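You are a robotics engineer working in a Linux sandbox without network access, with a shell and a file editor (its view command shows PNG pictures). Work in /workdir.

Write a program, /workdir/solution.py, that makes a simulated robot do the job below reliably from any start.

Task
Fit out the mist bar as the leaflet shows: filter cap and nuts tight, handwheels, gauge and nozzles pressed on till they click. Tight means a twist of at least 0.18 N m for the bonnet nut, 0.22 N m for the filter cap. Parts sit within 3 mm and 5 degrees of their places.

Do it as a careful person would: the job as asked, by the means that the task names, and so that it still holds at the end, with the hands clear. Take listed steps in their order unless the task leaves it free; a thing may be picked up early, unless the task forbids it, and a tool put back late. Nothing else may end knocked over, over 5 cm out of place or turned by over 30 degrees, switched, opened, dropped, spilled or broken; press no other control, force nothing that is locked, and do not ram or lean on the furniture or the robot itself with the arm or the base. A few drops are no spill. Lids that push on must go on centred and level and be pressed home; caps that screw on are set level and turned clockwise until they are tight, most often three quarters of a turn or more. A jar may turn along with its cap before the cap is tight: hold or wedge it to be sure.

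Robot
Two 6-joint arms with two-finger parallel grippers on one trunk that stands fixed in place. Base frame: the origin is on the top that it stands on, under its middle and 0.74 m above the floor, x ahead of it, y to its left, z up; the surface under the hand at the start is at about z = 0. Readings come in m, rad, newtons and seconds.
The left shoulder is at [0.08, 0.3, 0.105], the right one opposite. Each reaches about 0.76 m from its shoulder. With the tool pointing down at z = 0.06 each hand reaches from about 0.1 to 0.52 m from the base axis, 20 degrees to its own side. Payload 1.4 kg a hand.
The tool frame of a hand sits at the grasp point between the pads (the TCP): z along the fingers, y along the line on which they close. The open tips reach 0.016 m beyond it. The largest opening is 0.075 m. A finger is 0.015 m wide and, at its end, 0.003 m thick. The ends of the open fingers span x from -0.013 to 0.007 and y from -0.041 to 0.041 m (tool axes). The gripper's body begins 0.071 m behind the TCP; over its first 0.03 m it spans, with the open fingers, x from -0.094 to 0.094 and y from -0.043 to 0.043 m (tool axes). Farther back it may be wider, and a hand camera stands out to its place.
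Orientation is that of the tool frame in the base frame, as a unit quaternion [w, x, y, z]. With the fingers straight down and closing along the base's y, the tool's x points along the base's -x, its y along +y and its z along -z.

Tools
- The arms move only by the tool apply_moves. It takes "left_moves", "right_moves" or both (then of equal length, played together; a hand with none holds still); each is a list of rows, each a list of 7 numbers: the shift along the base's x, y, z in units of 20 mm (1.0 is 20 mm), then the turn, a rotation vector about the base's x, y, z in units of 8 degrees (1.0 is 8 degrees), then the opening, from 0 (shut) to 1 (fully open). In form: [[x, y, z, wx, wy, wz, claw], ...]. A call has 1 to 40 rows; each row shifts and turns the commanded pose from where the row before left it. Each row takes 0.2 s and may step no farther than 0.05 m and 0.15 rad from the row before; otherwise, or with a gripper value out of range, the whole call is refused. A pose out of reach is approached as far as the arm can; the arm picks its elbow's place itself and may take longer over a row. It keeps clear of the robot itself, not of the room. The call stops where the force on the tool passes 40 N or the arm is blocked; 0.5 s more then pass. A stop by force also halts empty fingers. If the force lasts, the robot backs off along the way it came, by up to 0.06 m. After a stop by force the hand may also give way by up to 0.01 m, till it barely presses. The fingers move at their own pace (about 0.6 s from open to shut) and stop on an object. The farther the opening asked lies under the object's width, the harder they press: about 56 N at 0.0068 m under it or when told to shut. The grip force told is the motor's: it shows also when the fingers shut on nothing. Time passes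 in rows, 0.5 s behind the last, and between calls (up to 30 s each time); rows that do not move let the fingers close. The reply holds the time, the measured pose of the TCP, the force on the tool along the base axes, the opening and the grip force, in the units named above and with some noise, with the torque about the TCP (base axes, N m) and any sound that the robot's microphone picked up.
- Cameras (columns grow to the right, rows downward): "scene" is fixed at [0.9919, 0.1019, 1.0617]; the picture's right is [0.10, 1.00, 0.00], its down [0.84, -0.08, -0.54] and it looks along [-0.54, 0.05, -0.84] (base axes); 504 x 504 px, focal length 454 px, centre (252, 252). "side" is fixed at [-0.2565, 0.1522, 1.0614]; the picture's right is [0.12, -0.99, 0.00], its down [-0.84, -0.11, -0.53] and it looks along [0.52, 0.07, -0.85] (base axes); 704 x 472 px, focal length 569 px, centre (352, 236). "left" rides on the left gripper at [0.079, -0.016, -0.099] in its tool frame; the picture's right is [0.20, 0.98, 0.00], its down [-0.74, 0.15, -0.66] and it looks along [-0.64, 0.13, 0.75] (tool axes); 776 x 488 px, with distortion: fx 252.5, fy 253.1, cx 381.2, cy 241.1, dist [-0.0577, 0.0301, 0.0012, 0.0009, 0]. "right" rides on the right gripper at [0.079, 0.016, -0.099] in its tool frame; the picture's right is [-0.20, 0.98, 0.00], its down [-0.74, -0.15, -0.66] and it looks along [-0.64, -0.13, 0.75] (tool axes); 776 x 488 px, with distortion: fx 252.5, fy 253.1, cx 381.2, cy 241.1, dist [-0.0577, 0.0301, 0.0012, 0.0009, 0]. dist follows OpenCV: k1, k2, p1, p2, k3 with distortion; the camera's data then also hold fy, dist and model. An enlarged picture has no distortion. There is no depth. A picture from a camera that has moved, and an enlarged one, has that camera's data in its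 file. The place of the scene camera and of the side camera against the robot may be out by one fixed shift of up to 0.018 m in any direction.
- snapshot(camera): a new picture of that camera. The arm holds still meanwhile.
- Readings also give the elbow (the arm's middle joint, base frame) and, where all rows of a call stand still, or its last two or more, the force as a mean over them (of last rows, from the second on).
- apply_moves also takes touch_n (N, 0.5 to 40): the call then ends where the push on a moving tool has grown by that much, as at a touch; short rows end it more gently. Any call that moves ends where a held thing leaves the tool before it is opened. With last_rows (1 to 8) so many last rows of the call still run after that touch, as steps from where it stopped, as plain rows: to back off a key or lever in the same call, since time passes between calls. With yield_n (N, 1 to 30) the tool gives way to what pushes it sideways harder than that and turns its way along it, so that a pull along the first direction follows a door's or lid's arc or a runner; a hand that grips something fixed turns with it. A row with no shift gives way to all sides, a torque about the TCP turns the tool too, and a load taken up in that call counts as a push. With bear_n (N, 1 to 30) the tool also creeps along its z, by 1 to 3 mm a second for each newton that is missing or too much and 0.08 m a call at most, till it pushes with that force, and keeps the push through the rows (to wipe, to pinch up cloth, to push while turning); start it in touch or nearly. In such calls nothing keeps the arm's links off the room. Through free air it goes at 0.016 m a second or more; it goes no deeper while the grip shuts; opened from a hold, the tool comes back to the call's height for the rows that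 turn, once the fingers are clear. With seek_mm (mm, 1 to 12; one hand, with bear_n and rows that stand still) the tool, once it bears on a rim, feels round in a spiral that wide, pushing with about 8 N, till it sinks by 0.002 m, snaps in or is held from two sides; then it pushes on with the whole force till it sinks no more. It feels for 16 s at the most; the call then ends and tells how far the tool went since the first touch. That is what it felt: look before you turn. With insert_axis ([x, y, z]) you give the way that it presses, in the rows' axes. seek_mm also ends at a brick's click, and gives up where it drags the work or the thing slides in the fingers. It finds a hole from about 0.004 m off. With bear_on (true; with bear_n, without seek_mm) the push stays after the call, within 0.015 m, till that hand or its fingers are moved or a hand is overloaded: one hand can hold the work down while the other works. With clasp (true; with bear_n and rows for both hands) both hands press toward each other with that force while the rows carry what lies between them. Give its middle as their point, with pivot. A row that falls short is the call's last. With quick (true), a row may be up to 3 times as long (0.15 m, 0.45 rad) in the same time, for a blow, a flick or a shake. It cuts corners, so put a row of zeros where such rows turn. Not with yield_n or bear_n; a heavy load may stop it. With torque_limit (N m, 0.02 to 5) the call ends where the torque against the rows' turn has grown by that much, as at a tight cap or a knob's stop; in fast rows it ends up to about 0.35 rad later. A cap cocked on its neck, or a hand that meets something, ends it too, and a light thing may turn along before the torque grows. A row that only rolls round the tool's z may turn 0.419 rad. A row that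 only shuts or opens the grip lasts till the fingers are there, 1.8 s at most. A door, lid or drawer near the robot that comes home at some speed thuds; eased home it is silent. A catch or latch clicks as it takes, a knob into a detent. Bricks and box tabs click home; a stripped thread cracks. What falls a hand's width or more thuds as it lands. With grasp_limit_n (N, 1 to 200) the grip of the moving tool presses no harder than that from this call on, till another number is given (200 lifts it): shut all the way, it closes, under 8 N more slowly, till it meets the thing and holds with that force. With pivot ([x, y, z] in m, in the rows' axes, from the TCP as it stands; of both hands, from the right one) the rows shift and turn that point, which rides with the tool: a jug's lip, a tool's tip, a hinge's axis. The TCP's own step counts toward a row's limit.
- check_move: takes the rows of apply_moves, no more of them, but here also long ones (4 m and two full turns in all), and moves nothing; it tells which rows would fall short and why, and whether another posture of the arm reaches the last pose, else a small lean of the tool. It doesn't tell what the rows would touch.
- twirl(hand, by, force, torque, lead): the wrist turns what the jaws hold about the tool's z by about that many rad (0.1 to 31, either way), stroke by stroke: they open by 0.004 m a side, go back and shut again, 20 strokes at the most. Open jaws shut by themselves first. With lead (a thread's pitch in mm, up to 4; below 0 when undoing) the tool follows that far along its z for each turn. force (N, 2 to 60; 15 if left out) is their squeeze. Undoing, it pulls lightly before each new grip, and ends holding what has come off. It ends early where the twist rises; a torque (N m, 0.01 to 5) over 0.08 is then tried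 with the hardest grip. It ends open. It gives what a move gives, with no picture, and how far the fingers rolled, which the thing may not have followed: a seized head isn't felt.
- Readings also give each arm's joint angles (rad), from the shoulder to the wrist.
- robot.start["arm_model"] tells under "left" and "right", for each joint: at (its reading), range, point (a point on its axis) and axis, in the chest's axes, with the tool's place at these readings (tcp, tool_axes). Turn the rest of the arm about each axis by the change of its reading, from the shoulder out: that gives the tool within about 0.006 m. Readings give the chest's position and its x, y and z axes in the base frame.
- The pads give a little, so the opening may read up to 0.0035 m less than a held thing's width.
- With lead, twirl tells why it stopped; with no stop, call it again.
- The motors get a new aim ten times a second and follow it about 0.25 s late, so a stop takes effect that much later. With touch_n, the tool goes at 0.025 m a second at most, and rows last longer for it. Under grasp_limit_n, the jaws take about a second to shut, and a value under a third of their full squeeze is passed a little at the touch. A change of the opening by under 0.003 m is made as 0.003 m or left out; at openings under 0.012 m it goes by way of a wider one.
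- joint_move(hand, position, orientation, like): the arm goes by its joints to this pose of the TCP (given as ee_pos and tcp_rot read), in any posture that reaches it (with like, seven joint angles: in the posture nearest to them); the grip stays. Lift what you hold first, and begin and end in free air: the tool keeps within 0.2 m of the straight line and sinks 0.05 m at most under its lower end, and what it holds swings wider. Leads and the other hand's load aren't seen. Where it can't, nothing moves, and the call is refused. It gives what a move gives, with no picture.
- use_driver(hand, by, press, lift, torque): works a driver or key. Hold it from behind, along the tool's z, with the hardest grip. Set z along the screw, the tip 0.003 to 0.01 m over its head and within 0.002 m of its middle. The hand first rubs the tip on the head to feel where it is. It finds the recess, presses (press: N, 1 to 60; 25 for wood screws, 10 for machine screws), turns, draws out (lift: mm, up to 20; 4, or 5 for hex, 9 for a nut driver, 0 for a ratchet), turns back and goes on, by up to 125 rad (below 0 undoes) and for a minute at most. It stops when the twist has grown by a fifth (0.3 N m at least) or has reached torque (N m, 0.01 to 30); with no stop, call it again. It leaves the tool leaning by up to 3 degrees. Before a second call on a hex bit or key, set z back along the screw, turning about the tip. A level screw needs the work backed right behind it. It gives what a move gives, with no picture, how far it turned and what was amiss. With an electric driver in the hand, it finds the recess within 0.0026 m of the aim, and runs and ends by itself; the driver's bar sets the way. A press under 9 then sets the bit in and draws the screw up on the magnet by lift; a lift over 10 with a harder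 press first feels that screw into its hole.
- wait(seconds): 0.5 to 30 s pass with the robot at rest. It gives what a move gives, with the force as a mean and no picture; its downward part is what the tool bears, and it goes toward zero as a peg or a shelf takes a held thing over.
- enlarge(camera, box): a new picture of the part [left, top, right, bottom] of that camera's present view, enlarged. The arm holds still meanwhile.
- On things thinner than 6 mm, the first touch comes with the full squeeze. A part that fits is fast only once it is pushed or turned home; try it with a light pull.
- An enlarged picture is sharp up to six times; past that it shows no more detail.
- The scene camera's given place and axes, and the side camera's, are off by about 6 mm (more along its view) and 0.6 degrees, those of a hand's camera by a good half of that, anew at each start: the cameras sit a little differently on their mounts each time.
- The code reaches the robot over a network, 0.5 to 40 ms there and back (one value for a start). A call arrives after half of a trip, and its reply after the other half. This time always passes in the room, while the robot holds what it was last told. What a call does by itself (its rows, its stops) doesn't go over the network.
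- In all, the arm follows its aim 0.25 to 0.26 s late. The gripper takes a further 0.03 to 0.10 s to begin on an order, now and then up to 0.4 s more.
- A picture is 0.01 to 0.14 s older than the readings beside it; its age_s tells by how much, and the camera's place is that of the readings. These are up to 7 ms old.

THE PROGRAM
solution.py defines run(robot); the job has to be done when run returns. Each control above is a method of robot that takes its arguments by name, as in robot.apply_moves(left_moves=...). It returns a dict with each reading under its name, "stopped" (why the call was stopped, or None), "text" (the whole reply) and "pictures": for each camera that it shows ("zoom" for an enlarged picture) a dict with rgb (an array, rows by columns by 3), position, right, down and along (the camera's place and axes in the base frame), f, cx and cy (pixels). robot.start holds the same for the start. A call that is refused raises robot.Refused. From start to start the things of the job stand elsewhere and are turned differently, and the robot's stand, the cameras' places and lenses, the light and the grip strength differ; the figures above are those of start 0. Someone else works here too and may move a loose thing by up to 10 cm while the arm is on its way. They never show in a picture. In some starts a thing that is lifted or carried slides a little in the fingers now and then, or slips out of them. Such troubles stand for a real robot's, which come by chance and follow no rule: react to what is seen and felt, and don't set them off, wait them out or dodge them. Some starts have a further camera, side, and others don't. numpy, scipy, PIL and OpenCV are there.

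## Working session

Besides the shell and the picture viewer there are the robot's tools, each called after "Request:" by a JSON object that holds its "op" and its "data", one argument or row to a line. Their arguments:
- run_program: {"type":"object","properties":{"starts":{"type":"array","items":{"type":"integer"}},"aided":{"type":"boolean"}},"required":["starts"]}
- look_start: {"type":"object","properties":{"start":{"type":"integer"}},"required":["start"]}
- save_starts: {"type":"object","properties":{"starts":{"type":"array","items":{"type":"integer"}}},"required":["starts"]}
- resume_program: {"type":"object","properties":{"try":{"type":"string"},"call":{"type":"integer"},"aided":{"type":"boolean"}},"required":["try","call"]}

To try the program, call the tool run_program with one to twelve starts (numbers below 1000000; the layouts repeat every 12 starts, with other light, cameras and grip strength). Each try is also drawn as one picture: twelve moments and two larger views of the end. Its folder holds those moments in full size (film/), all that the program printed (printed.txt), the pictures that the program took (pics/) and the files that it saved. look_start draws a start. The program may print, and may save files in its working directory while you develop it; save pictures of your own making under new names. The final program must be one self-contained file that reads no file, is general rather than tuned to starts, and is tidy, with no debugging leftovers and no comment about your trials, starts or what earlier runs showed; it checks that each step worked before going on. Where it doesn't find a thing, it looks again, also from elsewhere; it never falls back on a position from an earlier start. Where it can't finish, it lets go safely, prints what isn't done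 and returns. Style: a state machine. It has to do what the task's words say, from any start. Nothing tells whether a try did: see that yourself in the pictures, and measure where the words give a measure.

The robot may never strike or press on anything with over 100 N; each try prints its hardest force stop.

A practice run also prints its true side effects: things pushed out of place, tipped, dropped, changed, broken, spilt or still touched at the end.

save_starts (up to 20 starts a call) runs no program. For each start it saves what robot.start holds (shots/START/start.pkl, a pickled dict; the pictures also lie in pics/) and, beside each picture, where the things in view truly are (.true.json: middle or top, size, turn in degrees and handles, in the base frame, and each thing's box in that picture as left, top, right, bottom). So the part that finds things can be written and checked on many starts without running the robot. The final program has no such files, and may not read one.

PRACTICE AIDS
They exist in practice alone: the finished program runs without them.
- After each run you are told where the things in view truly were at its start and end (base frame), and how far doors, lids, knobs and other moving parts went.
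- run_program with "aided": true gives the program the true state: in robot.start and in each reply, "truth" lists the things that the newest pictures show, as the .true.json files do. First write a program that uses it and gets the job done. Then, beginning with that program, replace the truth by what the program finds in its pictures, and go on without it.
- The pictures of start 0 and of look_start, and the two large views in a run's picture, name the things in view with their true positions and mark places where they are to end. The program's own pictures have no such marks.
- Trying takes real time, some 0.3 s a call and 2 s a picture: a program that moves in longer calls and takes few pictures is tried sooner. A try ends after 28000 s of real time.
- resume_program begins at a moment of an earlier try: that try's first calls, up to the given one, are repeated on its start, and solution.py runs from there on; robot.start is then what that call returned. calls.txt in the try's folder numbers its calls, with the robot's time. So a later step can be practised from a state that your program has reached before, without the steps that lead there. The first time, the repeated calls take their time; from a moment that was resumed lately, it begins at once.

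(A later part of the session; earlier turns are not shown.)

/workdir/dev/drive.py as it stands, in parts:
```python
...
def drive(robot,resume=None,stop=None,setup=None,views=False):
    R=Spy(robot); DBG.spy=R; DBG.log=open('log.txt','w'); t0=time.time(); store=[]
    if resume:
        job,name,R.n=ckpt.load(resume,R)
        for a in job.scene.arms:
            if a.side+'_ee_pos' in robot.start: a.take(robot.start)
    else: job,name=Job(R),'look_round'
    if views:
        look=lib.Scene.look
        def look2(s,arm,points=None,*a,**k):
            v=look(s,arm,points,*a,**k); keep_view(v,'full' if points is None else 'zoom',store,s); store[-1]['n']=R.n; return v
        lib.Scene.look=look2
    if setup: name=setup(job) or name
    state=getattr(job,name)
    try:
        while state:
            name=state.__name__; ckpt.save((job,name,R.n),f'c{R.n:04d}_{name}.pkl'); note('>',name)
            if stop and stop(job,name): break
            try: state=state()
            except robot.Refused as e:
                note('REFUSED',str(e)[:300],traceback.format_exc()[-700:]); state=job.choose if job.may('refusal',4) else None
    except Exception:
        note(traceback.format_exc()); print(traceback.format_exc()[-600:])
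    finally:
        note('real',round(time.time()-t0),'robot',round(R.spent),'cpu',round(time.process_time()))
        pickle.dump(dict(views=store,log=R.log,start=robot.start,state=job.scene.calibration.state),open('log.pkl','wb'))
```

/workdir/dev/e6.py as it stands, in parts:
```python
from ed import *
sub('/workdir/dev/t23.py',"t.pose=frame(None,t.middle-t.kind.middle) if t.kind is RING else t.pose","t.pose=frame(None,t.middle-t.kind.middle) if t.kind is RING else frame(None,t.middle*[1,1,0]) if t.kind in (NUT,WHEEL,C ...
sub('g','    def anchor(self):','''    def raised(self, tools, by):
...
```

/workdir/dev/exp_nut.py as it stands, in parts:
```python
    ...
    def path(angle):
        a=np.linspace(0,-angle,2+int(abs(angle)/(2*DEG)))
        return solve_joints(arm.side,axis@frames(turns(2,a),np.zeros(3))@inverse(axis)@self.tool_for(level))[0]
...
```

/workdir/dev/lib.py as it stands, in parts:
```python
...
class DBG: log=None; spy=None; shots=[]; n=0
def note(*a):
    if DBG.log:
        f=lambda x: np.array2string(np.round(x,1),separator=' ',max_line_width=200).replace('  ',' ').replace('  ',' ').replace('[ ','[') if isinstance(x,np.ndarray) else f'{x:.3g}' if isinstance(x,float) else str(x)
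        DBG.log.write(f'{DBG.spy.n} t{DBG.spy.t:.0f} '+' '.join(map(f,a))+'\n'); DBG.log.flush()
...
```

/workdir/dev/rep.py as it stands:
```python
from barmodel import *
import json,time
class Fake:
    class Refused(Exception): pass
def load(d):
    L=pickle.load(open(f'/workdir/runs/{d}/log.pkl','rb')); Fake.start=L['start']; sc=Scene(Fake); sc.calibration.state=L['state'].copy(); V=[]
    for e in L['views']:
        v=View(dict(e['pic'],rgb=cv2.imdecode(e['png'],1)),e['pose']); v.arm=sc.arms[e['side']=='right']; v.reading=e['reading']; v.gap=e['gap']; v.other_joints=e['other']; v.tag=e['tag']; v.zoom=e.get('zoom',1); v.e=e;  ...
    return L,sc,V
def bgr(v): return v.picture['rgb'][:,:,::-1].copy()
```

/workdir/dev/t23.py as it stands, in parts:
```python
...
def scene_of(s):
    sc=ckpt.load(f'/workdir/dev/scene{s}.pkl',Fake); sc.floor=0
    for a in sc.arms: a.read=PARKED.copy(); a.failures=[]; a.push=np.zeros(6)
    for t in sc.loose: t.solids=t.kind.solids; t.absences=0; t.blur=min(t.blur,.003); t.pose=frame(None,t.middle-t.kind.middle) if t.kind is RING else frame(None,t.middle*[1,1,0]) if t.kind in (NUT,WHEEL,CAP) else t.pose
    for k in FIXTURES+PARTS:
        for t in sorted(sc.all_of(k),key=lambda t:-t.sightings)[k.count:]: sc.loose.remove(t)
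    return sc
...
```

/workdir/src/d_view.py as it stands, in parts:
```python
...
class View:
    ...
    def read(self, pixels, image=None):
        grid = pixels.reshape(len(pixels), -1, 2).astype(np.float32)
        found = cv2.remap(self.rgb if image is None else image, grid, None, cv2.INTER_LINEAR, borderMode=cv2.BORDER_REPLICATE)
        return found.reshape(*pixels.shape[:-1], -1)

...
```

```bash
cd /workdir && cat src/l_job.py
```

```text
# ---------------------------------------------------------------- the job

SQUEEZE = {SCREEN: 25, RING: 25}
FIRMEST = {"lay": 12, "screw": 4, "press": 32}
PITCH, STROKE, FREE_TURN, TIGHT = 2 * MM, 30 * DEG, 990 * DEG, 0.38


class Job:
    """The state machine. Each state does one thing, checks it, and returns the state to go on with."""

    def __init__(self, robot):
        self.robot, self.scene = robot, Scene(robot)
        self.survey, self.chance = Survey(self.scene), np.random.default_rng(2)
        self.todo, self.undone, self.tries = [list(step) for step in STEPS], [], collections.Counter()
        self.move, self.seat, self.tool, self.unchecked = None, None, None, []
        self.slip, self.placed, self.felt = np.eye(4), False, False
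        self.level, self.turned, self.ahead, self.sweep, self.twists = 0.0, 0.0, 0.0, 0.0, []

    def run(self):
        state = self.look_round
        while state:
            try:
                state = state()
            except self.robot.Refused:
                state = self.choose if self.may("refusal", 4) else self.finish if state != self.finish else None

    def may(self, what, most, within=None):
        """Counts a try at something for the present seat, or within one move, and tells whether it is still allowed."""
        self.tries[within or self.seat, what] += 1
        return self.tries[within or self.seat, what] <= most

    # ------------------------------------------------------------ what to do next

    def look_round(self):
        if not (self.survey.find_bar() and self.survey.calibrate()):
            return self.look_round if self.may("survey", 1) else self.finish
        for count in range(12):
            if count >= 4 and self.survey.complete():
                break
            self.survey.look_further()
        note('known', count, [(k.name, len(self.scene.all_of(k))) for k in FIXTURES + PARTS if len(self.scene.all_of(k)) != k.count])  #D
        self.scene.floor, self.unchecked = 0, [thing for thing in self.scene.loose if thing.kind in PARTS]
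        return self.choose

    def choose(self):
        scene = self.scene
        if any(arm.held for arm in scene.arms):
            return self.set_aside
        if self.unchecked:
            return self.rescue
        self.todo = [step for step in self.todo if step]
        if not self.todo:
            return self.finish
        self.seat = max(self.todo[0], key=lambda seat: min(norm((scene.bar @ seat.pose)[:3, 3] - shoulder(side)) for side in SIDES))
        self.move = plan_move(scene, self.seat, self.chance)
        if self.move is None:
            note('no move for', self.seat.kind.name, [t.middle * 1e3 for t in scene.all_of(self.seat.kind)])  #D
            return self.search
        m = self.move  #D
        note('MOVE', m.thing.kind.name, m.thing.middle * 1e3, m.arm.side, 'tilt', m.pick.grasps.tilt[m.grasp] / DEG, 'h', m.pick.grasps.pinch[m.grasp] * 1e3, 'skew', m.pick.skew / DEG, 'cost', m.cost, 'seat' if m.seat else 'table', (m.seat or m.put).pose[:3, 3] * 1e3)  #D
        return self.approach if self.may("move", 12) else self.give_up

    def rescue(self):
        """Before anything is fitted, moves a part away from where it would later be hemmed in."""
        thing = self.unchecked[-1]
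        self.move = plan_rescue(self.scene, thing, self.chance) if thing in self.scene.loose and self.may("rescue", 6, thing) else None
        if self.move:
            m = self.move  #D
            note('MOVE', m.thing.kind.name, m.thing.middle * 1e3, m.arm.side, 'tilt', m.pick.grasps.tilt[m.grasp] / DEG, 'skew', m.pick.skew / DEG, 'cost', m.cost, 'RESCUE', m.put.pose[:3, 3] * 1e3)  #D
            return self.approach
        self.unchecked.pop()
        return self.choose

    def search(self):
        """Looks for a part that is missing, or more closely at those for which there is no grasp."""
        scene, kind = self.scene, self.seat.kind
        if not self.may("search", 16):
            return self.give_up
        count, known = self.tries[self.seat, "search"], scene.all_of(kind)
        if count > 3:
            scene.astray.add(kind)
        if count % 6 == 0:
            scene.unseen = np.maximum(scene.unseen, 0.6)
        self.survey.look_further(np.array([known[count // 2 % len(known)].middle]) if known and count % 2 else None)
        return self.choose

    def give_up(self):
        """Leaves out the present seat, and what would have to go on top of it."""
        left = [seat for step in self.todo for seat in step if norm(seat.pose[:2, 3] - self.seat.pose[:2, 3]) < MM]
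        note('GIVE UP', [seat.kind.name for seat in left])  #D
        self.undone += left
        self.todo = [[seat for seat in step if seat not in left] for step in self.todo]
        return self.choose

    def finish(self):
        if self.move and self.move.arm.held:
            self.leave()
        for arm in self.scene.arms:
            self.park(arm)
        left = self.undone + [seat for step in self.todo for seat in step]
        print("Not done: " + ", ".join(seat.kind.name for seat in left) if left else "All parts are fitted.")

    def park(self, arm):
        return np.abs(arm.joints - PARKED).max() < 0.15 or Room(self.scene, arm).travel(PARKED)

    def hover(self, arm, tool):
        """Takes the tool to a pose by a free way."""
        joints, inside = arm.solve(tool)
        return inside > 0 and Room(self.scene, arm).travel(joints, rest=3)

    # ------------------------------------------------------------ picking up

    def approach(self):
        move = self.move
        self.tool = move.pick.tool(move.grasp)
        self.park(self.scene.other(move.arm))
        move.arm.anchor()
        move.arm.opening = move.pick.opening
        if self.hover(move.arm, move.arm.raised(self.tool, RISE)):
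            return self.aim
        move.arm.failures.append((self.tool, 8))
        return self.choose

    def aim(self):
        """Measures the part and its neighbours from above it, and checks that the grasp is still a good one."""
        scene, move = self.scene, self.move
        arm, thing, planned = move.arm, move.thing, move.pick.tool(move.grasp)
        for count in range(3):
            view = scene.look(arm, thing.middle, 0.075)
            found = scene.find_again(view, thing)
            shot(view, 'pick', [thing])  #D
            if not found:
                arm.failures.append((planned, 1))
                return self.look_back
            if count == 0:
                scene.notice(view, sure=thing)
            wanted = levelled(thing.pose) @ inverse(move.pick.pose) @ planned
            note('seen', (wanted - planned)[:3, 3] * 1e3, 'blur', thing.blur * 1e3, 'arm off', step_between(arm.raised(wanted, RISE), arm.pose) * 1e3)  #D
            if norm(step_between(planned, wanted) * [1, 1, 1, 0.1, 0.1, 0.1]) > 0.012 or not move.pick.allows(scene, thing, wanted, move.grasp):
                return self.choose
            self.tool = arm.unswung(wanted, (0, 0, 0.009))
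            if self.tool is not wanted:
                break
            arm.go(arm.raised(wanted, RISE), rest=3)
        if not Room(scene, arm).permits(arm.line_to(self.tool)):
            arm.failures.append((self.tool, 12))
            return self.choose
        return self.reach_ring if thing.kind is RING else self.reach

    def look_back(self):
        """Looks round for a part that isn't where it was."""
        scene, arm, thing = self.scene, self.move.arm, self.move.thing
        note('NOT THERE')  #D
        thing.blur, thing.sightings, thing.absences = 0.01, 0, thing.absences + 1
        scene.notice(scene.look(arm))
        if thing in scene.loose and thing.absences > 2:
            scene.loose.remove(thing)
        scene.miss(thing.middle)
        self.survey.look_further(np.array([thing.middle]))
        return self.choose

    def reach(self):
        """Brings the open fingers down round the part."""
        arm, above = self.move.arm, self.move.arm.raised(self.tool, 0.8 * RISE)
        arm.follow((arm.line_to(above), 0.012), (arm.line_to(self.tool, above), 0.008))
        note('down', step_between(self.tool, arm.pose) * 1e3)  #D
        if arm.pose[2, 3] - self.tool[2, 3] > 1.5 * MM:
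            arm.dip(np.zeros(3), arm.pose[2, 3] - self.tool[2, 3])
            note('down', step_between(self.tool, arm.pose) * 1e3)  #D
        return self.grasp if arm.pose[2, 3] - self.tool[2, 3] < 3.5 * MM else self.missed

    def reach_ring(self):
        """Brings one fingertip down inside the ring and one outside it, till they stand on what it lies on."""
        scene, move = self.scene, self.move
        arm, ring = move.arm, move.thing
        for aside in np.array([0.6, -0.4, 1.6]) * MM:
            arm.go(arm.raised(self.tool, 0.019 if move.pick.skew else 0.0095), 0.01, rest=3)
            before = ring.middle
            scene.find_again(scene.look(arm, ring.middle, 0.045), ring)
            self.tool = shifted(self.tool, ring.middle - before)
            out = unit((carry(self.tool, CORNER) - ring.middle) * [1, 1, 0])
            ground = carry(self.tool, CORNER) + aside * out
            arm.nudge(CORNER, ground + 4.5 * MM * UP, 0.4 * MM)
            arm.dip(CORNER, carry(arm.pose, CORNER)[2] - ground[2] + 3 * MM)
            note('ring tip', (carry(arm.pose, CORNER) - ground) @ np.c_[out, np.cross(UP, out), UP] * 1e3)  #D
            shot(scene.look(arm, ring.middle, 0.045), 'tip', [ring])  #D
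            if carry(arm.pose, CORNER)[2] < ground[2] + 3.3 * MM:
                return self.grasp
        return self.missed

    def grasp(self):
        """Shuts the fingers, lifts the part and checks that it has come along."""
        scene, move = self.scene, self.move
        arm, thing, grasps, tool = move.arm, move.thing, move.pick.grasps, move.arm.pose
        arm.grip(0, grasp_limit_n=SQUEEZE.get(thing.kind, 55))
        width = grasps.width[move.grasp]
        note('gap', arm.gap * 1e3, 'width', width * 1e3, 'force', arm.reply[arm.side + '_grasp_force'], step_between(tool, arm.pose) * 1e3)  #D
        if not -min(4 * MM, 0.4 * width) < arm.gap + 1.2 * MM - width < min(4 * MM, 0.4 * width) + 0.025 * abs(move.pick.skew):
            return self.missed
        planned, pinch = grasps.in_tool[move.grasp], grasps.pinch[move.grasp] * UP
        seen = planned if move.pick.skew else inverse(tool) @ levelled(thing.pose)
        place = carry(seen, pinch) * [1, 0, 1] + carry(planned, pinch) * [0, 1, 0]
        thing.in_tool = frame(turn_onto(planned[:3, 2], unit(seen[:3, 2] * [1, 0, 1])) @ planned[:3, :3], place) @ frame(None, -pinch)
        thing.planned, thing.width, arm.held = planned, min(arm.gap, width), thing
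        scene.loose.remove(thing)
        arm.go(arm.raised(arm.pose, RISE), 0.012, free=False)
        self.slip = np.eye(4)
        if self.sight() or self.holds():
            return self.bring
        arm.held = None
        scene.loose.append(thing)
        return self.missed

    def holds(self):
        arm = self.move.arm
        return arm.gap > min(0.6 * arm.held.width, 6 * MM)

    def missed(self):
        move = self.move
        note('MISSED')  #D
        move.arm.failures.append((self.tool, 3))
        move.arm.grip(move.pick.opening)
        move.arm.go(move.arm.raised(move.arm.pose, max((self.tool - move.arm.pose)[2, 3] + RISE, 0)), 0.012, free=False)
        found = self.scene.find_again(self.scene.look(move.arm, move.thing.middle, 0.075), move.thing)
        if not found:
            self.scene.astray.add(move.thing.kind)
        return self.choose if found else self.look_back

    def lost(self):
        """Looks for a part that has left the fingers."""
        scene, arm, thing = self.scene, self.move.arm, self.move.thing
        note('LOST', arm.gap * 1e3)  #D
        places = np.array([thing.middle, arm.pose[:3, 3]]) * [1, 1, 0]
        arm.held = None
        arm.follow(free=False, rest=0)
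        scene.astray.add(thing.kind)
        for place in np.linspace(*places, 4):
            scene.miss(place, 0.16)
        self.survey.look_further(places[1:])
        self.survey.look_further()
        return self.choose

    # ------------------------------------------------------------ carrying

    def goal(self):
        """The pose in which the held part is to end, as the arm's own readings have it."""
        move = self.move
        return shifted(self.slip @ self.scene.bar @ move.seat.pose, move.parallax) if move.seat else move.put.pose

    def foot(self):
        """Where the held part's foot is against its goal, and how its axis leans."""
        part = inverse(self.goal()) @ self.move.arm.pose @ self.move.thing.in_tool
        return np.r_[part[:3, 3], part[:2, 2]]

    def tool_for(self, height, like=None):
        """The pose of the tool, near another, that holds the part in line over its goal with its foot so much higher."""
        goal, in_tool = shifted(self.goal(), height * UP), self.move.thing.in_tool
        part = (self.move.arm.pose if like is None else like) @ in_tool
        return frame(turn_onto(part[:3, 2], goal[:3, 2]) @ part[:3, :3], goal[:3, 3]) @ inverse(in_tool)

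    def sight(self, seat=None):
        """Measures the held part, and the post of a seat, in one picture. Tells whether the part is there."""
        scene, move = self.scene, self.move
        points = carry(move.arm.pose @ move.thing.in_tool, move.thing.kind.skin.points)
        if seat:
            points = np.r_[points, [carry(self.goal(), (min(seat.entry - 0.035, 0.03) - seat.home) * UP)]]
        view = scene.look(move.arm, points, 0.014, slip=self.slip)
        seen = self.holds() and scene.see_held(view, max(abs(move.pick.skew) / 2, (15 if move.thing.kind is RING else 2) * DEG))
        if seat and scene.see_seat(view, seat):
            self.slip, self.placed = view.slip, True
        note('sight', self.foot() * 1e3 if seat else '', truth_of(self))  #D
        return seen

    def slid(self):
        """Tells whether the part sits so differently in the fingers that the way to put it has to be chosen anew."""
        thing = self.move.thing
        return norm(carry(thing.in_tool, thing.kind.middle) - carry(thing.planned, thing.kind.middle)) > 4 * MM or (
            angle_between(thing.in_tool[:3, 2], thing.planned[:3, 2]) > 6 * DEG)

    def bring(self):
        """Carries the part to above its goal."""
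        scene, move = self.scene, self.move
        arm, seat = move.arm, move.seat
        if self.slid():
            return self.rethink
        self.slip, self.placed, move.parallax = np.eye(4), False, np.zeros(3)
        lift = (move.put.pose - self.goal())[2, 3] + move.put.rise - 3 * MM
        there = self.hover(arm, self.tool_for(lift, move.put.tool(move.grasp)))
        if not self.holds():
            return self.lost
        if not there:
            return self.baulk
        if not seat:
            return self.put_down
        view = scene.look(arm)
        fit = scene.see_bar(view)
< truncated lines 299-300 >
        return self.align

    def baulk(self):
        """Counts it against the way in which the hand stands at the goal that the part couldn't be put there."""
        note('BAULK')  #D
        self.move.arm.failures.append((self.move.put.tool(self.move.grasp), 5))
        return self.rethink

    def rethink(self):
        """Chooses anew how the hand is to stand at the goal, for the part as it now sits in the fingers."""
        move = self.move
        arm, seat, thing, room = move.arm, move.seat, move.thing, Room(self.scene, move.arm)
        bearable = move.put.best[move.grasp] + 8
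        if seat and norm(self.foot()[:2]) < 0.03 and self.foot()[2] < seat.over - seat.home + 8 * MM:
            arm.go(shifted(arm.pose, (seat.over - seat.home + 0.012 - self.foot()[2]) * UP), 0.01, free=False)
        move.put = seat_station(room, seat) if seat else Station(room, thing.kind, move.put.pose, 0.01)
        move.grasp, thing.planned = 0, thing.in_tool
        note('rethink: cost', move.put.best[0], bearable)  #D
        return self.bring if move.put.best[0] < bearable and self.may("rethink", 4, move) else self.set_aside

    def set_aside(self):
        """Chooses a place on the table for a held part that can't go to its goal."""
        scene, move = self.scene, self.move
        arm, thing = move.arm, move.thing
        note('SET ASIDE')  #D
        as_held = frame((arm.pose @ thing.in_tool)[:3, :3])
        as_held[2, 3] = MM - carry(as_held, thing.kind.skin.points)[:, 2].min()
        thing.pose = arm.pose @ thing.in_tool
        for rests in (thing.kind.rests, [as_held]) * self.may("set aside", 3, move):
            stations = [Station(Room(scene, arm), thing.kind, pose, 0.01) for pose, _ in free_places(scene, thing, rests, self.chance, 30)]
            if any(np.isfinite(station.best[0]) for station in stations):
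                move.put = min(stations, key=lambda station: station.best[0])
                move.seat, move.grasp, thing.planned = None, 0, thing.in_tool
                self.tries[move, "rethink"] = 2
                return self.bring
        return self.leave

    def leave(self):
        """Lowers a part for which there is no good place down to whatever is under it, and lets it go."""
        arm, thing = self.move.arm, self.move.thing
        note('LEAVE')  #D
        room, path = Room(self.scene, arm), arm.line_to(shifted(arm.pose, -arm.pose[2, 3] * UP))
        free = np.minimum(np.minimum(*room.clear(path, room.tool_balls())), arm.inside(path)) > 0
        arm.follow((np.r_[[arm.joints], path[np.cumprod(free) > 0]], SLOW), free=False)
        thing.pose, self.slip = arm.pose @ thing.in_tool, np.eye(4)
        self.let_go()
        return self.loosen

    def put_down(self):
        """Sets the part on the table."""
        scene, move = self.scene, self.move
        arm, thing = move.arm, move.thing
        self.sight()
        if not self.holds():
            return self.lost
        if self.slid():
            return self.rethink
        arm.go(self.tool_for(5 * MM), 0.006, rest=3)
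        arm.dip(thing.in_tool[:3, 3], (arm.pose @ thing.in_tool - self.goal())[2, 3] + 3 * MM)
        thing.pose = shifted(levelled(move.put.pose), (arm.pose @ thing.in_tool - self.goal())[:3, 3] * [1, 1, 0])
        thing.blur, thing.level = 3 * MM, thing.middle[2]
        scene.loose.append(thing)
        self.let_go()
        if scene.find_again(scene.look(arm, thing.middle, 0.075), thing):
            return self.choose
        scene.astray.add(thing.kind)
        return self.look_back

    def let_go(self):
        arm = self.move.arm
        arm.follow(free=False, rest=0)
        arm.grip(self.move.put.opening)
        arm.held = None
        arm.go(shifted(arm.pose, self.move.put.rise * UP), 0.012, free=False)

    # ------------------------------------------------------------ fitting

    def align(self):
        """Brings the part's foot over the mouth of its seat."""
        move = self.move
        arm, seat, mouth = move.arm, move.seat, move.seat.entry - move.seat.home
        for _ in range(6):
            seen = self.sight(seat)
            if not self.holds():
                return self.lost
            if self.slid():
                return self.rethink
            if not seen and not self.may("part unseen", 2, move):
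                return self.baulk
            foot = self.foot()
            off, lean, height = norm(foot[:2]), norm(foot[3:]), foot[2] - mouth
            if seen and off < 3.5 * MM and lean < 2 * DEG and 2 * MM < height < 9 * MM:
                break
            level = mouth + 5 * MM if off < 3.5 * MM or seat.over == seat.entry else max(foot[2], mouth + 5 * MM)
            arm.go(arm.unswung(self.tool_for(level), move.thing.in_tool[:3, 3]), 0.008, rest=3)
        else:
            if not self.may("out of line", 1, move) or off > 6 * MM:
                return self.baulk
        if not self.placed and self.may("seat unseen", 4):
            return self.baulk
        return self.lay_ring if seat.kind is RING else self.enter

    def enter(self):
        """Aims the foot finely and lowers it into the mouth."""
        move = self.move
        arm, seat, foot = move.arm, move.seat, move.thing.in_tool[:3, 3]
        mouth, misses = seat.entry - seat.home, self.tries[move, "miss"]
        aside = 1.5 * MM * (misses > 1) * rot_z(2.4 * misses)[0]
        arm.nudge(foot, carry(self.goal(), (mouth - MM) * UP + aside), 0.5 * MM)
        note('nudged', self.foot() * 1e3)  #D
        arm.dip(foot, self.foot()[2] - mouth + 5.5 * MM)
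        note('dipped', self.foot() * 1e3, 'depth', (mouth - self.foot()[2]) * 1e3)  #D
        if self.foot()[2] > mouth - 2.6 * MM:
            arm.go(shifted(arm.pose, -2.5 * MM * UP), 0.004, free=False, push=pushing(carry(arm.pose, foot), 4))
            note('pushed', self.foot() * 1e3, 'depth', (mouth - self.foot()[2]) * 1e3)  #D
        return self.push_home if self.foot()[2] < mouth - 2.6 * MM and norm(self.foot()[:2]) < 5 * MM else self.back_off

    def back_off(self):
        """Lifts a part that has missed the mouth. As its foot stood on the rim, what it seemed to be higher or lower
        than that tells by how much the camera misjudges its distance."""
        move = self.move
        arm, seat, mouth = move.arm, move.seat, move.seat.entry - move.seat.home
        if self.sight(seat) and abs(self.foot()[2] - mouth) < 4.5 * MM:
            line = unit(carry(arm.pose, move.thing.in_tool[:3, 3]) - (arm.pose @ arm.camera_in_tool())[:3, 3])
            move.parallax += line * (self.foot()[2] - mouth + 0.5 * MM) / min(line[2], -0.6)
            note('parallax', move.parallax * 1e3, self.foot() * 1e3)  #D
        arm.go(shifted(arm.pose, (mouth + 7 * MM - self.foot()[2]) * UP), 0.006, free=False)
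        return self.align if self.may("miss", 4, move) else self.baulk

    def lay_ring(self):
        """Hooks the ring's far side over the neck, draws it into the middle and lets it slide down."""
        move = self.move
        arm, seat, ring = move.arm, move.seat, move.thing
        mouth, centre = seat.entry - seat.home, ring.in_tool[:3, 3]
        far = unit((carry(arm.pose, centre) - carry(arm.pose, CORNER)) * [1, 1, 0])
        level = self.tool_for(mouth + 7 * MM)
        pivot = carry(level, CORNER)
        arm.go(frame(rot_vec(np.cross(UP, far) * 4 * DEG), pivot + far * MM) @ shifted(level, -pivot), 0.008, rest=3)
        arm.nudge(centre, carry(self.goal(), mouth * UP) + far * MM, 0.4 * MM)
        note('ring over', self.foot() * 1e3, 'far', far @ self.goal()[:3, :3], truth_of(self))  #D
        arm.dip(CORNER, carry(arm.pose, CORNER)[2] - self.goal()[2, 3] - mouth)
        note('ring down', self.foot() * 1e3, 'tip', (carry(arm.pose, CORNER)[2] - self.goal()[2, 3] - mouth) * 1e3)  #D
        self.sight(seat)  #D
        arm.nudge(centre, carry(self.goal(), self.foot()[2] * UP), 0.4 * MM)
        self.sight(seat)  #D
        self.let_go()
        ring.pose, self.felt = self.scene.bar @ seat.pose, False
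        return self.inspect

    def push_home(self):
        """Takes the part down its seat, and pushes harder while it sticks."""
        arm, seat, force = self.move.arm, self.move.seat, 0
        self.slip = shifted(self.slip, self.goal()[:3, :2] @ self.foot()[:2])
        arm.heard = ""
        for _ in range(30):
            height = self.foot()[2]
            step = 3 * MM if force else np.clip(height - 2 * MM, 4 * MM, 0.012)
            played = arm.go(self.tool_for(height - step), 0.005, free=False, push=pushing(self.goal()[:3, 3], force))
            note('F', force, self.foot() * 1e3, arm.exerted()[:3], arm.heard)  #D
            force += 4 * (height - self.foot()[2] < 0.4 * step)
            astray = not played or self.foot()[2] < -0.01 or norm(self.foot()[:2]) > 7 * MM
            if "snap" in arm.heard or astray or force > FIRMEST[seat.fixing]:
                break
        self.felt = "snap" in arm.heard or seat.fixing != "press" and not astray and self.foot()[2] < (2 if seat.fixing == "lay" else 10) * MM
        if not self.felt:
            arm.follow(free=False)
            if self.sight(seat) and (norm(self.foot()[:2]) > 4 * MM or self.foot()[2] > seat.entry - seat.home - 2 * MM):
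                return self.back_off
        return self.start_thread if seat.fixing == "screw" else self.release

    def start_thread(self):
        """Finds how far the hand can turn about the seat's axis."""
        self.level, self.turned, self.twists = self.foot()[2], 0.0, []
        room, axis = Room(self.scene, self.move.arm), frame(None, self.goal()[:3, 3])
        tools = axis @ frames(turns(2, np.outer([-1, 1], SPINS[1:23])), np.zeros(3)) @ inverse(axis) @ self.tool_for(0)
        self.ahead, behind = SPINS[np.cumprod(tool_costs(room, tools, self.move.put.opening, self.level) < 9, 1).sum(1)]
        self.sweep = max(self.ahead + behind, 20 * DEG)
        note('thread', self.level * 1e3, 'ahead', self.ahead / DEG, 'sweep', self.sweep / DEG)  #D
        return self.screw

    def turn(self, angle, pace, **options):
        """Turns the tool clockwise about the seat's axis, at the height that the thread gives. Returns how far it went."""
        arm, axis, before = self.move.arm, frame(None, self.goal()[:3, 3]), self.move.arm.pose
        tool = self.tool_for(max(self.level - PITCH * self.turned / (2 * math.pi), 0))
        angles = np.linspace(0, -angle, 2 + int(abs(angle) / (2 * DEG)))
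        arm.follow((solve_joints(arm.side, axis @ frames(turns(2, angles), np.zeros(3)) @ inverse(axis) @ tool)[0], pace), **options)
        went = angle - wrap(angle + step_between(before, arm.pose)[5])
        self.ahead -= went
        return went

    def twist(self, angle):
        """Turns the gripped part, and returns by how much the twist then exceeds that of the free thread."""
        arm = self.move.arm
        went = self.turn(angle, 0.04, free=False, push=pushing(self.goal()[:3, 3], 3))
        self.turned += went
        self.twists.append(arm.wrench[5])
        note('twist', angle / DEG, 'went', went / DEG, 'sum', self.turned / DEG, self.foot() * 1e3, 'read', arm.wrench[5], arm.heard, truth_of(self))  #D
        return arm.wrench[5] - (np.median(self.twists[:-1]) if len(self.twists) > 3 else 0.05)

    def wind_back(self, angle):
        """Takes a new grip on the part, further back."""
        arm = self.move.arm
        arm.follow(free=False, rest=0)
        arm.grip(self.move.put.opening)
        self.turn(-min(angle, max(self.sweep - self.ahead, 0)), FAST)
        arm.grip(0, grasp_limit_n=55)

    def screw(self):
        """One short stroke, clockwise."""
        if self.ahead < 15 * DEG:
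            self.wind_back(self.sweep)
        if not self.holds() or self.turned > 12 * math.pi or not self.may("stroke", 400):
            self.felt = False
            return self.release
        return self.tighten if self.twist(min(self.ahead, STROKE / 2 if self.turned > FREE_TURN else STROKE)) > 0.2 else self.screw

    def tighten(self):
        """Turns on with a fresh grip, in small steps, till the part is surely tight."""
        self.wind_back(max(45 * DEG - self.ahead, 0))
        self.felt = self.holds() and any(self.twist(step * DEG) > TIGHT for step in (8, 9, 11, 14))
        return self.release if self.felt else self.screw

    def release(self):
        move = self.move
        move.thing.pose = shifted(self.scene.bar @ move.seat.pose, max(self.foot()[2], 0) * UP * (not self.felt))
        self.let_go()
        return self.inspect

    def inspect(self):
        """Looks whether the part sits at its home."""
        scene, move = self.scene, self.move
        seat, thing = move.seat, move.thing
        view = scene.look(move.arm, carry(self.goal(), [(0, 0, thing.kind.height), (0, 0, 0.02 - seat.home)]), 0.03, slip=self.slip)
        scene.loose.append(thing)
        if scene.see_seat(view, seat):
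            self.slip = view.slip
        scene.loose.remove(thing)
        seen = scene.see_fitted(view, thing)
        part = inverse(scene.bar @ seat.pose) @ thing.pose
        note('INSPECT', thing.kind.name, 'felt', self.felt, 'seen', seen, part[:3, 3] * 1e3, part[:2, 2] / DEG, truth_of(self))  #D
        in_line = norm(part[:2, 3]) < 4 * MM and norm(part[:2, 2]) < 9 * DEG
        if seat.kind is RING:
            return self.accept if seen and in_line and part[2, 3] < 0.012 else self.loosen
        self.felt |= seat.fixing == "lay" and seen and part[2, 3] < 1.5 * MM
        doubted = seen and (part[2, 3] > 3 * MM or not in_line) and seat.fixing != "press" and self.may("doubt", 2)
        return self.accept if self.felt and not doubted else self.retake if in_line else self.loosen

    def accept(self):
        seat, thing = self.move.seat, self.move.thing
        note('FITTED', thing.kind.name)  #D
        thing.pose = seat.pose
        self.scene.fitted.append(thing)
        self.todo[0].remove(seat)
        return self.choose

    def retake(self):
        """Takes hold again of a part that stands on its seat but isn't home."""
        move = self.move
        arm, thing = move.arm, move.thing
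        if not self.may("retake", 4):
            self.scene.loose.append(thing)
            return self.give_up
        thing.in_tool = thing.planned
        arm.go(self.tool_for(max(thing.pose[2, 3] - move.seat.home, 0)), 0.008, rest=3)
        arm.grip(0, grasp_limit_n=SQUEEZE.get(thing.kind, 55))
        arm.held = thing
        return self.push_home if self.holds() else self.lost

    def loosen(self):
        """Counts a part that has missed its seat among the loose things again."""
        scene, thing = self.scene, self.move.thing
        note('LOOSEN')  #D
        thing.level = thing.middle[2]
        scene.loose.append(thing)
        scene.astray.add(thing.kind)
        return self.choose if scene.find_again(scene.look(self.move.arm, thing.middle, 0.075, slip=self.slip), thing) else self.look_back


def run(robot):
    Job(robot).run()
```

```bash
cd /workdir && python - <<'EOF'
import re
p='dev/t23.py'; s=open(p).read()
s=s.replace("sc.floor=0\n","sc.floor=0; sc.astray=set()\n",1); open(p,'w').write(s)
p='dev/drive.py'; s=open(p).read()
s=s.replace("""state=job.choose if job.may('refusal',4) else None
""","""state=job.choose if job.may('refusal',4) else None
            except (KeyError,AttributeError,TypeError,ValueError,IndexError,NameError,AssertionError,ZeroDivisionError,np.linalg.LinAlgError):
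                note('CRASH',traceback.format_exc()); print('CRASH',traceback.format_exc()[-300:]); crashes+=1
                state=job.choose if crashes<4 else None
""").replace("store=[]\n","store=[]; crashes=0\n",1)
open(p,'w').write(s)
EOF
cat dev/dry.py; cat dev/spy.py; cat dev/lib.py
cd dev; (timeout 500 python dry.py 9 s 90 1 2 6 > /tmp/dry9.txt 2>&1 &) ; timeout 500 python dry.py 5 b 60 3 7 > /tmp/dry5.txt 2>&1; sleep 5; tail -n 8 /tmp/dry9.txt /tmp/dry5.txt | cut -c1-200
```

```text
"""Dry run of the states with an ideal robot that sees nothing: only to find crashes."""
from t23 import *
import lib,traceback
class Ideal:
    class Refused(Exception): pass
    def __init__(s,job):
        s.job=job; s.n=0; s.t=0; s.cmd={a.side:tool_pose(a.side,a.aim) for a in job.scene.arms}; s.gap={a.side:a.gap for a in job.scene.arms}; s.width=.02; s.hold=True
    def reply(s):
        r=dict(stopped=None,text='',time_s=s.t); s.n+=1
        for side,P in s.cmd.items():
            q=solve_joints(side,P)[0]-SAG; g=-SIDES[side]
            r.update({side+'_joint angles':[g*q[0],q[1],0,q[2],q[3],g*q[4]+math.pi/2,g*q[5]],side+'_ee_pos':tool_pose(side,q)[:3,3],side+'_finger_gap':s.gap[side],side+'_contact_force':[0,0,0],side+'_torque':[0,0,.6*(s.job.turned>3)],side+'_grasp_force':0})
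        return r
    def apply_moves(s,**k):
        for side in SIDES:
            for row in k.get(side+'_moves',[]):
                s.cmd[side]=stepped(s.cmd[side],np.array(row[:6])*np.repeat([.02,8*DEG],3)); m=s.job.move; s.gap[side]=max(row[6]*OPEN,m.pick.grasps.width[m.grasp if m.grasp<len(m.pick.grasps.width) else 0]-.0012 if row[6]==0 and not s.gap.get('held') else s.gap.get('held',0)); s.t+=.2
        return s.reply()
    def joint_move(s,**k): return s.reply()
    def check_move(s,**k): return dict(text='every row is in reach')
    def enlarge(s,camera,box):
        a=s.job.scene.arms[camera=='right']; z=776/(box[2]-box[0]); s.n+=1
        return dict(pictures=dict(zoom=dict(a.lens,rgb=np.random.randint(120,130,(488,776,3)).astype(np.uint8),f=253*z,fy=253*z,cx=(381-box[0])*z,cy=(241-box[1])*z,dist=[0]*5)))
def dry(s,blind,steps=400,todo=None):
    sc=scene_of(s); Fake.start=pickle.load(open(f'/workdir/shots/{s}/start.pkl','rb')); job=Job(Fake); job.scene=job.survey.scene=sc; R=Ideal.__new__(Ideal)
    for a in sc.arms: a.aim=a.read.copy(); a.stickiness=np.ones(6)*.1; a.heard=''; a.adrift=False
    R.__init__(job); job.robot=R; DBG.spy=R; DBG.log=open('/tmp/dry%d.txt'%s,'w'); os.chdir('/tmp')
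    for a in sc.arms: a.robot=R
    if todo: job.todo=[job.todo[i] for i in todo]
    job.unchecked=[t for t in sc.loose if t.kind is BLUE]; sc.notice=lambda *a,**k:None; fa=sc.find_again; sc.find_again=lambda v,t:(fa(v,t),True)[1]
    if not blind:
        for nm in ('see_held','see_seat'): setattr(sc,nm,(lambda f:lambda v,x:(f(v,x),setattr(v,'slip',getattr(v,'slip',np.eye(4))),True)[2])(getattr(sc,nm)))
    state=job.choose; seen=collections.Counter()
    for _ in range(steps):
        seen[state.__name__]+=1; note('>',state.__name__)
        if state.__name__=='inspect' and seen['inspect']%2==0: job.felt=True
        state=state()
        if not state: break
    for nm in ('back_off','leave'):
        if job.move and job.move.seat or nm=='leave':
            job.move.arm.held=job.move.thing; job.move.thing.in_tool=job.move.thing.planned=job.move.pick.grasps.in_tool[job.move.grasp]; job.move.thing.width=.01; getattr(job,nm)()
    print(s,dict(seen))
if __name__=='__main__': dry(int(sys.argv[1]),sys.argv[2]=='b',int(sys.argv[3]),[int(x) for x in sys.argv[4:]])
"""Practice-only instrumentation."""
import pickle,time,cv2,numpy as np
class Spy:
    def __init__(s,robot): s.robot=robot; s.start=robot.start; s.Refused=robot.Refused; s.log=[]; s.n=0; s.t=0; s.spent=0; s.last=robot.start
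    def __getattr__(s,name):
        def call(**k):
            t=time.time(); r=getattr(s.robot,name)(**k); s.spent+=time.time()-t; s.n+=1; s.t=r.get('time_s',s.t); s.last=r; s.truth=r.get('truth',getattr(s,'truth',None))
            s.log.append(dict(n=s.n,name=name,args=k,r={a:b for a,b in r.items() if a not in('pictures',)}))
            return r
        return call
def keep_view(view,tag,store,scene):
    p={k:v for k,v in view.picture.items() if k!='rgb'}
    store.append(dict(tag=tag,pic=p,png=cv2.imencode('.png',view.picture['rgb'])[1],pose=view.pose.copy(),side=view.arm.side,zoom=view.zoom,reading=view.reading,gap=view.gap,other=view.other_joints,state=scene.calibration.state.copy()))
import glob,sys,pickle,os
os.environ['OMP_NUM_THREADS']=os.environ['OPENBLAS_NUM_THREADS']='1'
sys.path[:0]=['/workdir/dev','/workdir']
class DBG: log=None; spy=None; shots=[]; n=0
def note(*a):
    if DBG.log:
        f=lambda x: np.array2string(np.round(x,1),separator=' ',max_line_width=200).replace('  ',' ').replace('  ',' ').replace('[ ','[') if isinstance(x,np.ndarray) else f'{x:.3g}' if isinstance(x,float) else str(x)
        DBG.log.write(f'{DBG.spy.n} t{DBG.spy.t:.0f} '+' '.join(map(f,a))+'\n'); DBG.log.flush()
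def shot(view,tag,bodies=(),others=()):
    if DBG.log:
        im=view.picture['rgb'][:,:,::-1].copy()
        for b in bodies:
            for p in Outline(view,b,list(others),7.0).pixels: cv2.circle(im,tuple(int(v) for v in p*8),9,(255,0,255),-1,cv2.LINE_AA,3)
        cv2.putText(im,f'{DBG.spy.n} {tag}',(5,22),0,.8,(0,0,255),2); cv2.imwrite(f's{DBG.spy.n:04d}_{tag}.jpg',im)
for _f in sorted(glob.glob('/workdir/src/*.py')): exec(compile(open(_f).read(),_f,'exec'))
cv2.setNumThreads(1)
np.set_printoptions(precision=4,suppress=True,linewidth=170)
def truth_of(job):
    """true place of the listed thing of the moved kind that is nearest to the seat: in the bar frame against the seat's xy"""
    T=DBG.spy and getattr(DBG.spy,'truth',None); m=job.move
    if not T or not m.seat: return ''
    if isinstance(T,dict): T=T.get('things',[])
    key=m.thing.kind.name.split()[-1]; c=[t for t in T if key in t['name'] and 'centre' in t]
    if not c: return ''
    at=(job.scene.bar@m.seat.pose)[:3,3]; g=lambda t: np.array(t['centre'])
    t=min(c,key=lambda t:norm(g(t)[:2]-at[:2]))
    if norm(g(t)[:2]-at[:2])>.03: return ''
    return 'TRUE %s z%s yaw %s tilt %s'%(np.round(((g(t)-at)@job.scene.bar[:3,:3])[:2]*1e3),np.round(np.array(t.get('foot_top_z',[0]))*1e3),t.get('yaw'),t.get('tilt'))
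==> /tmp/dry9.txt <==
217 t170 sight [-0. 0. 24.5 0. -0.1] 
217 t170 > lay_ring
218 t172 ring over [-0.9 -0.7 24.7 -54.7 -43.3] far [-0.8 -0.6 -0. ] 
219 t172    dip 4.19 left -4.44 gave -0.00451 calls 1 lead 7.54e-14
220 t172 ring down [-0.7 -0.9 16.1 -66.5 -29.4] tip -4.44
221 t172 held 1 0 0 [0. -0. 0. 0. -0. -0.]
221 t172 seat 0 0 [-0. -0. -0.]
221 t172 sight [-0.7 -0.9 16.1 -66.5 -29.4] 

==> /tmp/dry5.txt <==
77 t99 seat 0 0 [0. 0. -0.]
77 t99 sight [-0. -0. 34.2 -0. 0. ] 
77 t99 > baulk
77 t99 BAULK
78 t99 held 1 0 0 [-0. -0. -0.8 -0. -12.7 0.4]
78 t99 seat 0 0 [-0. 0. 0.]
78 t99 sight [29.7 43.5 93.5 -520.7 -763.2] 
79 t105 LEAVE
```

```bash
sleep 45; cd /tmp; grep -a -c Traceback dry9.txt dry5.txt; grep -a -A12 Traceback dry9.txt dry5.txt | cut -c1-200 | head -40; head -c 600 dry9.txt; echo; pgrep -f dry.py
```

```text
dry9.txt:0
dry5.txt:0
9 {'choose': 13, 'rescue': 2, 'approach': 10, 'aim': 10, 'reach_ring': 10, 'grasp': 10, 'bring': 10, 'put_down': 5, 'align': 5, 'lay_ring': 5, 'inspect': 5, 'loosen': 5}
9.3 0. ]
0 t0 > approach
2 t6 > aim
3 t6 again sealing ring 0 0 -0.6 [0. 0. 0.]
3 t6 again sealing ring 0.012 0 -0.6 [0. 0. 0.]
3 t6 again sealing ring None 0 -0.6 [0. 0.6 0.1]
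3 t6 seen [0. 0. 0.] blur 2 arm off [0. -0. 0. -0.1 -0.1 -0.1]
3 t6 > reach_ring
5 t7 again sealing ring 0 0 -0.6 [0. 0. 0.]
5 t7 again sealing ring 0.012 0 -0.6 [-12. 12. 0.]
5 t7 again sealing ring None 0 -0.6 [0. 0.6 0.1]
12 t10    dip 22.4 left 0.40
```

```bash
cd /workdir && cat > solution.py <<'EOF'
import sys; sys.path.insert(0,'/workdir/dev')
from drive import *
def run(robot): drive(robot,stop=lambda job,name: DBG.spy.t>3600)
EOF
cp -r src dev/src_run37; df -h /workdir | tail -1; du -sh runs
```

```text
/dev/vda        252G   14G   68G  17% /
13G	runs
```

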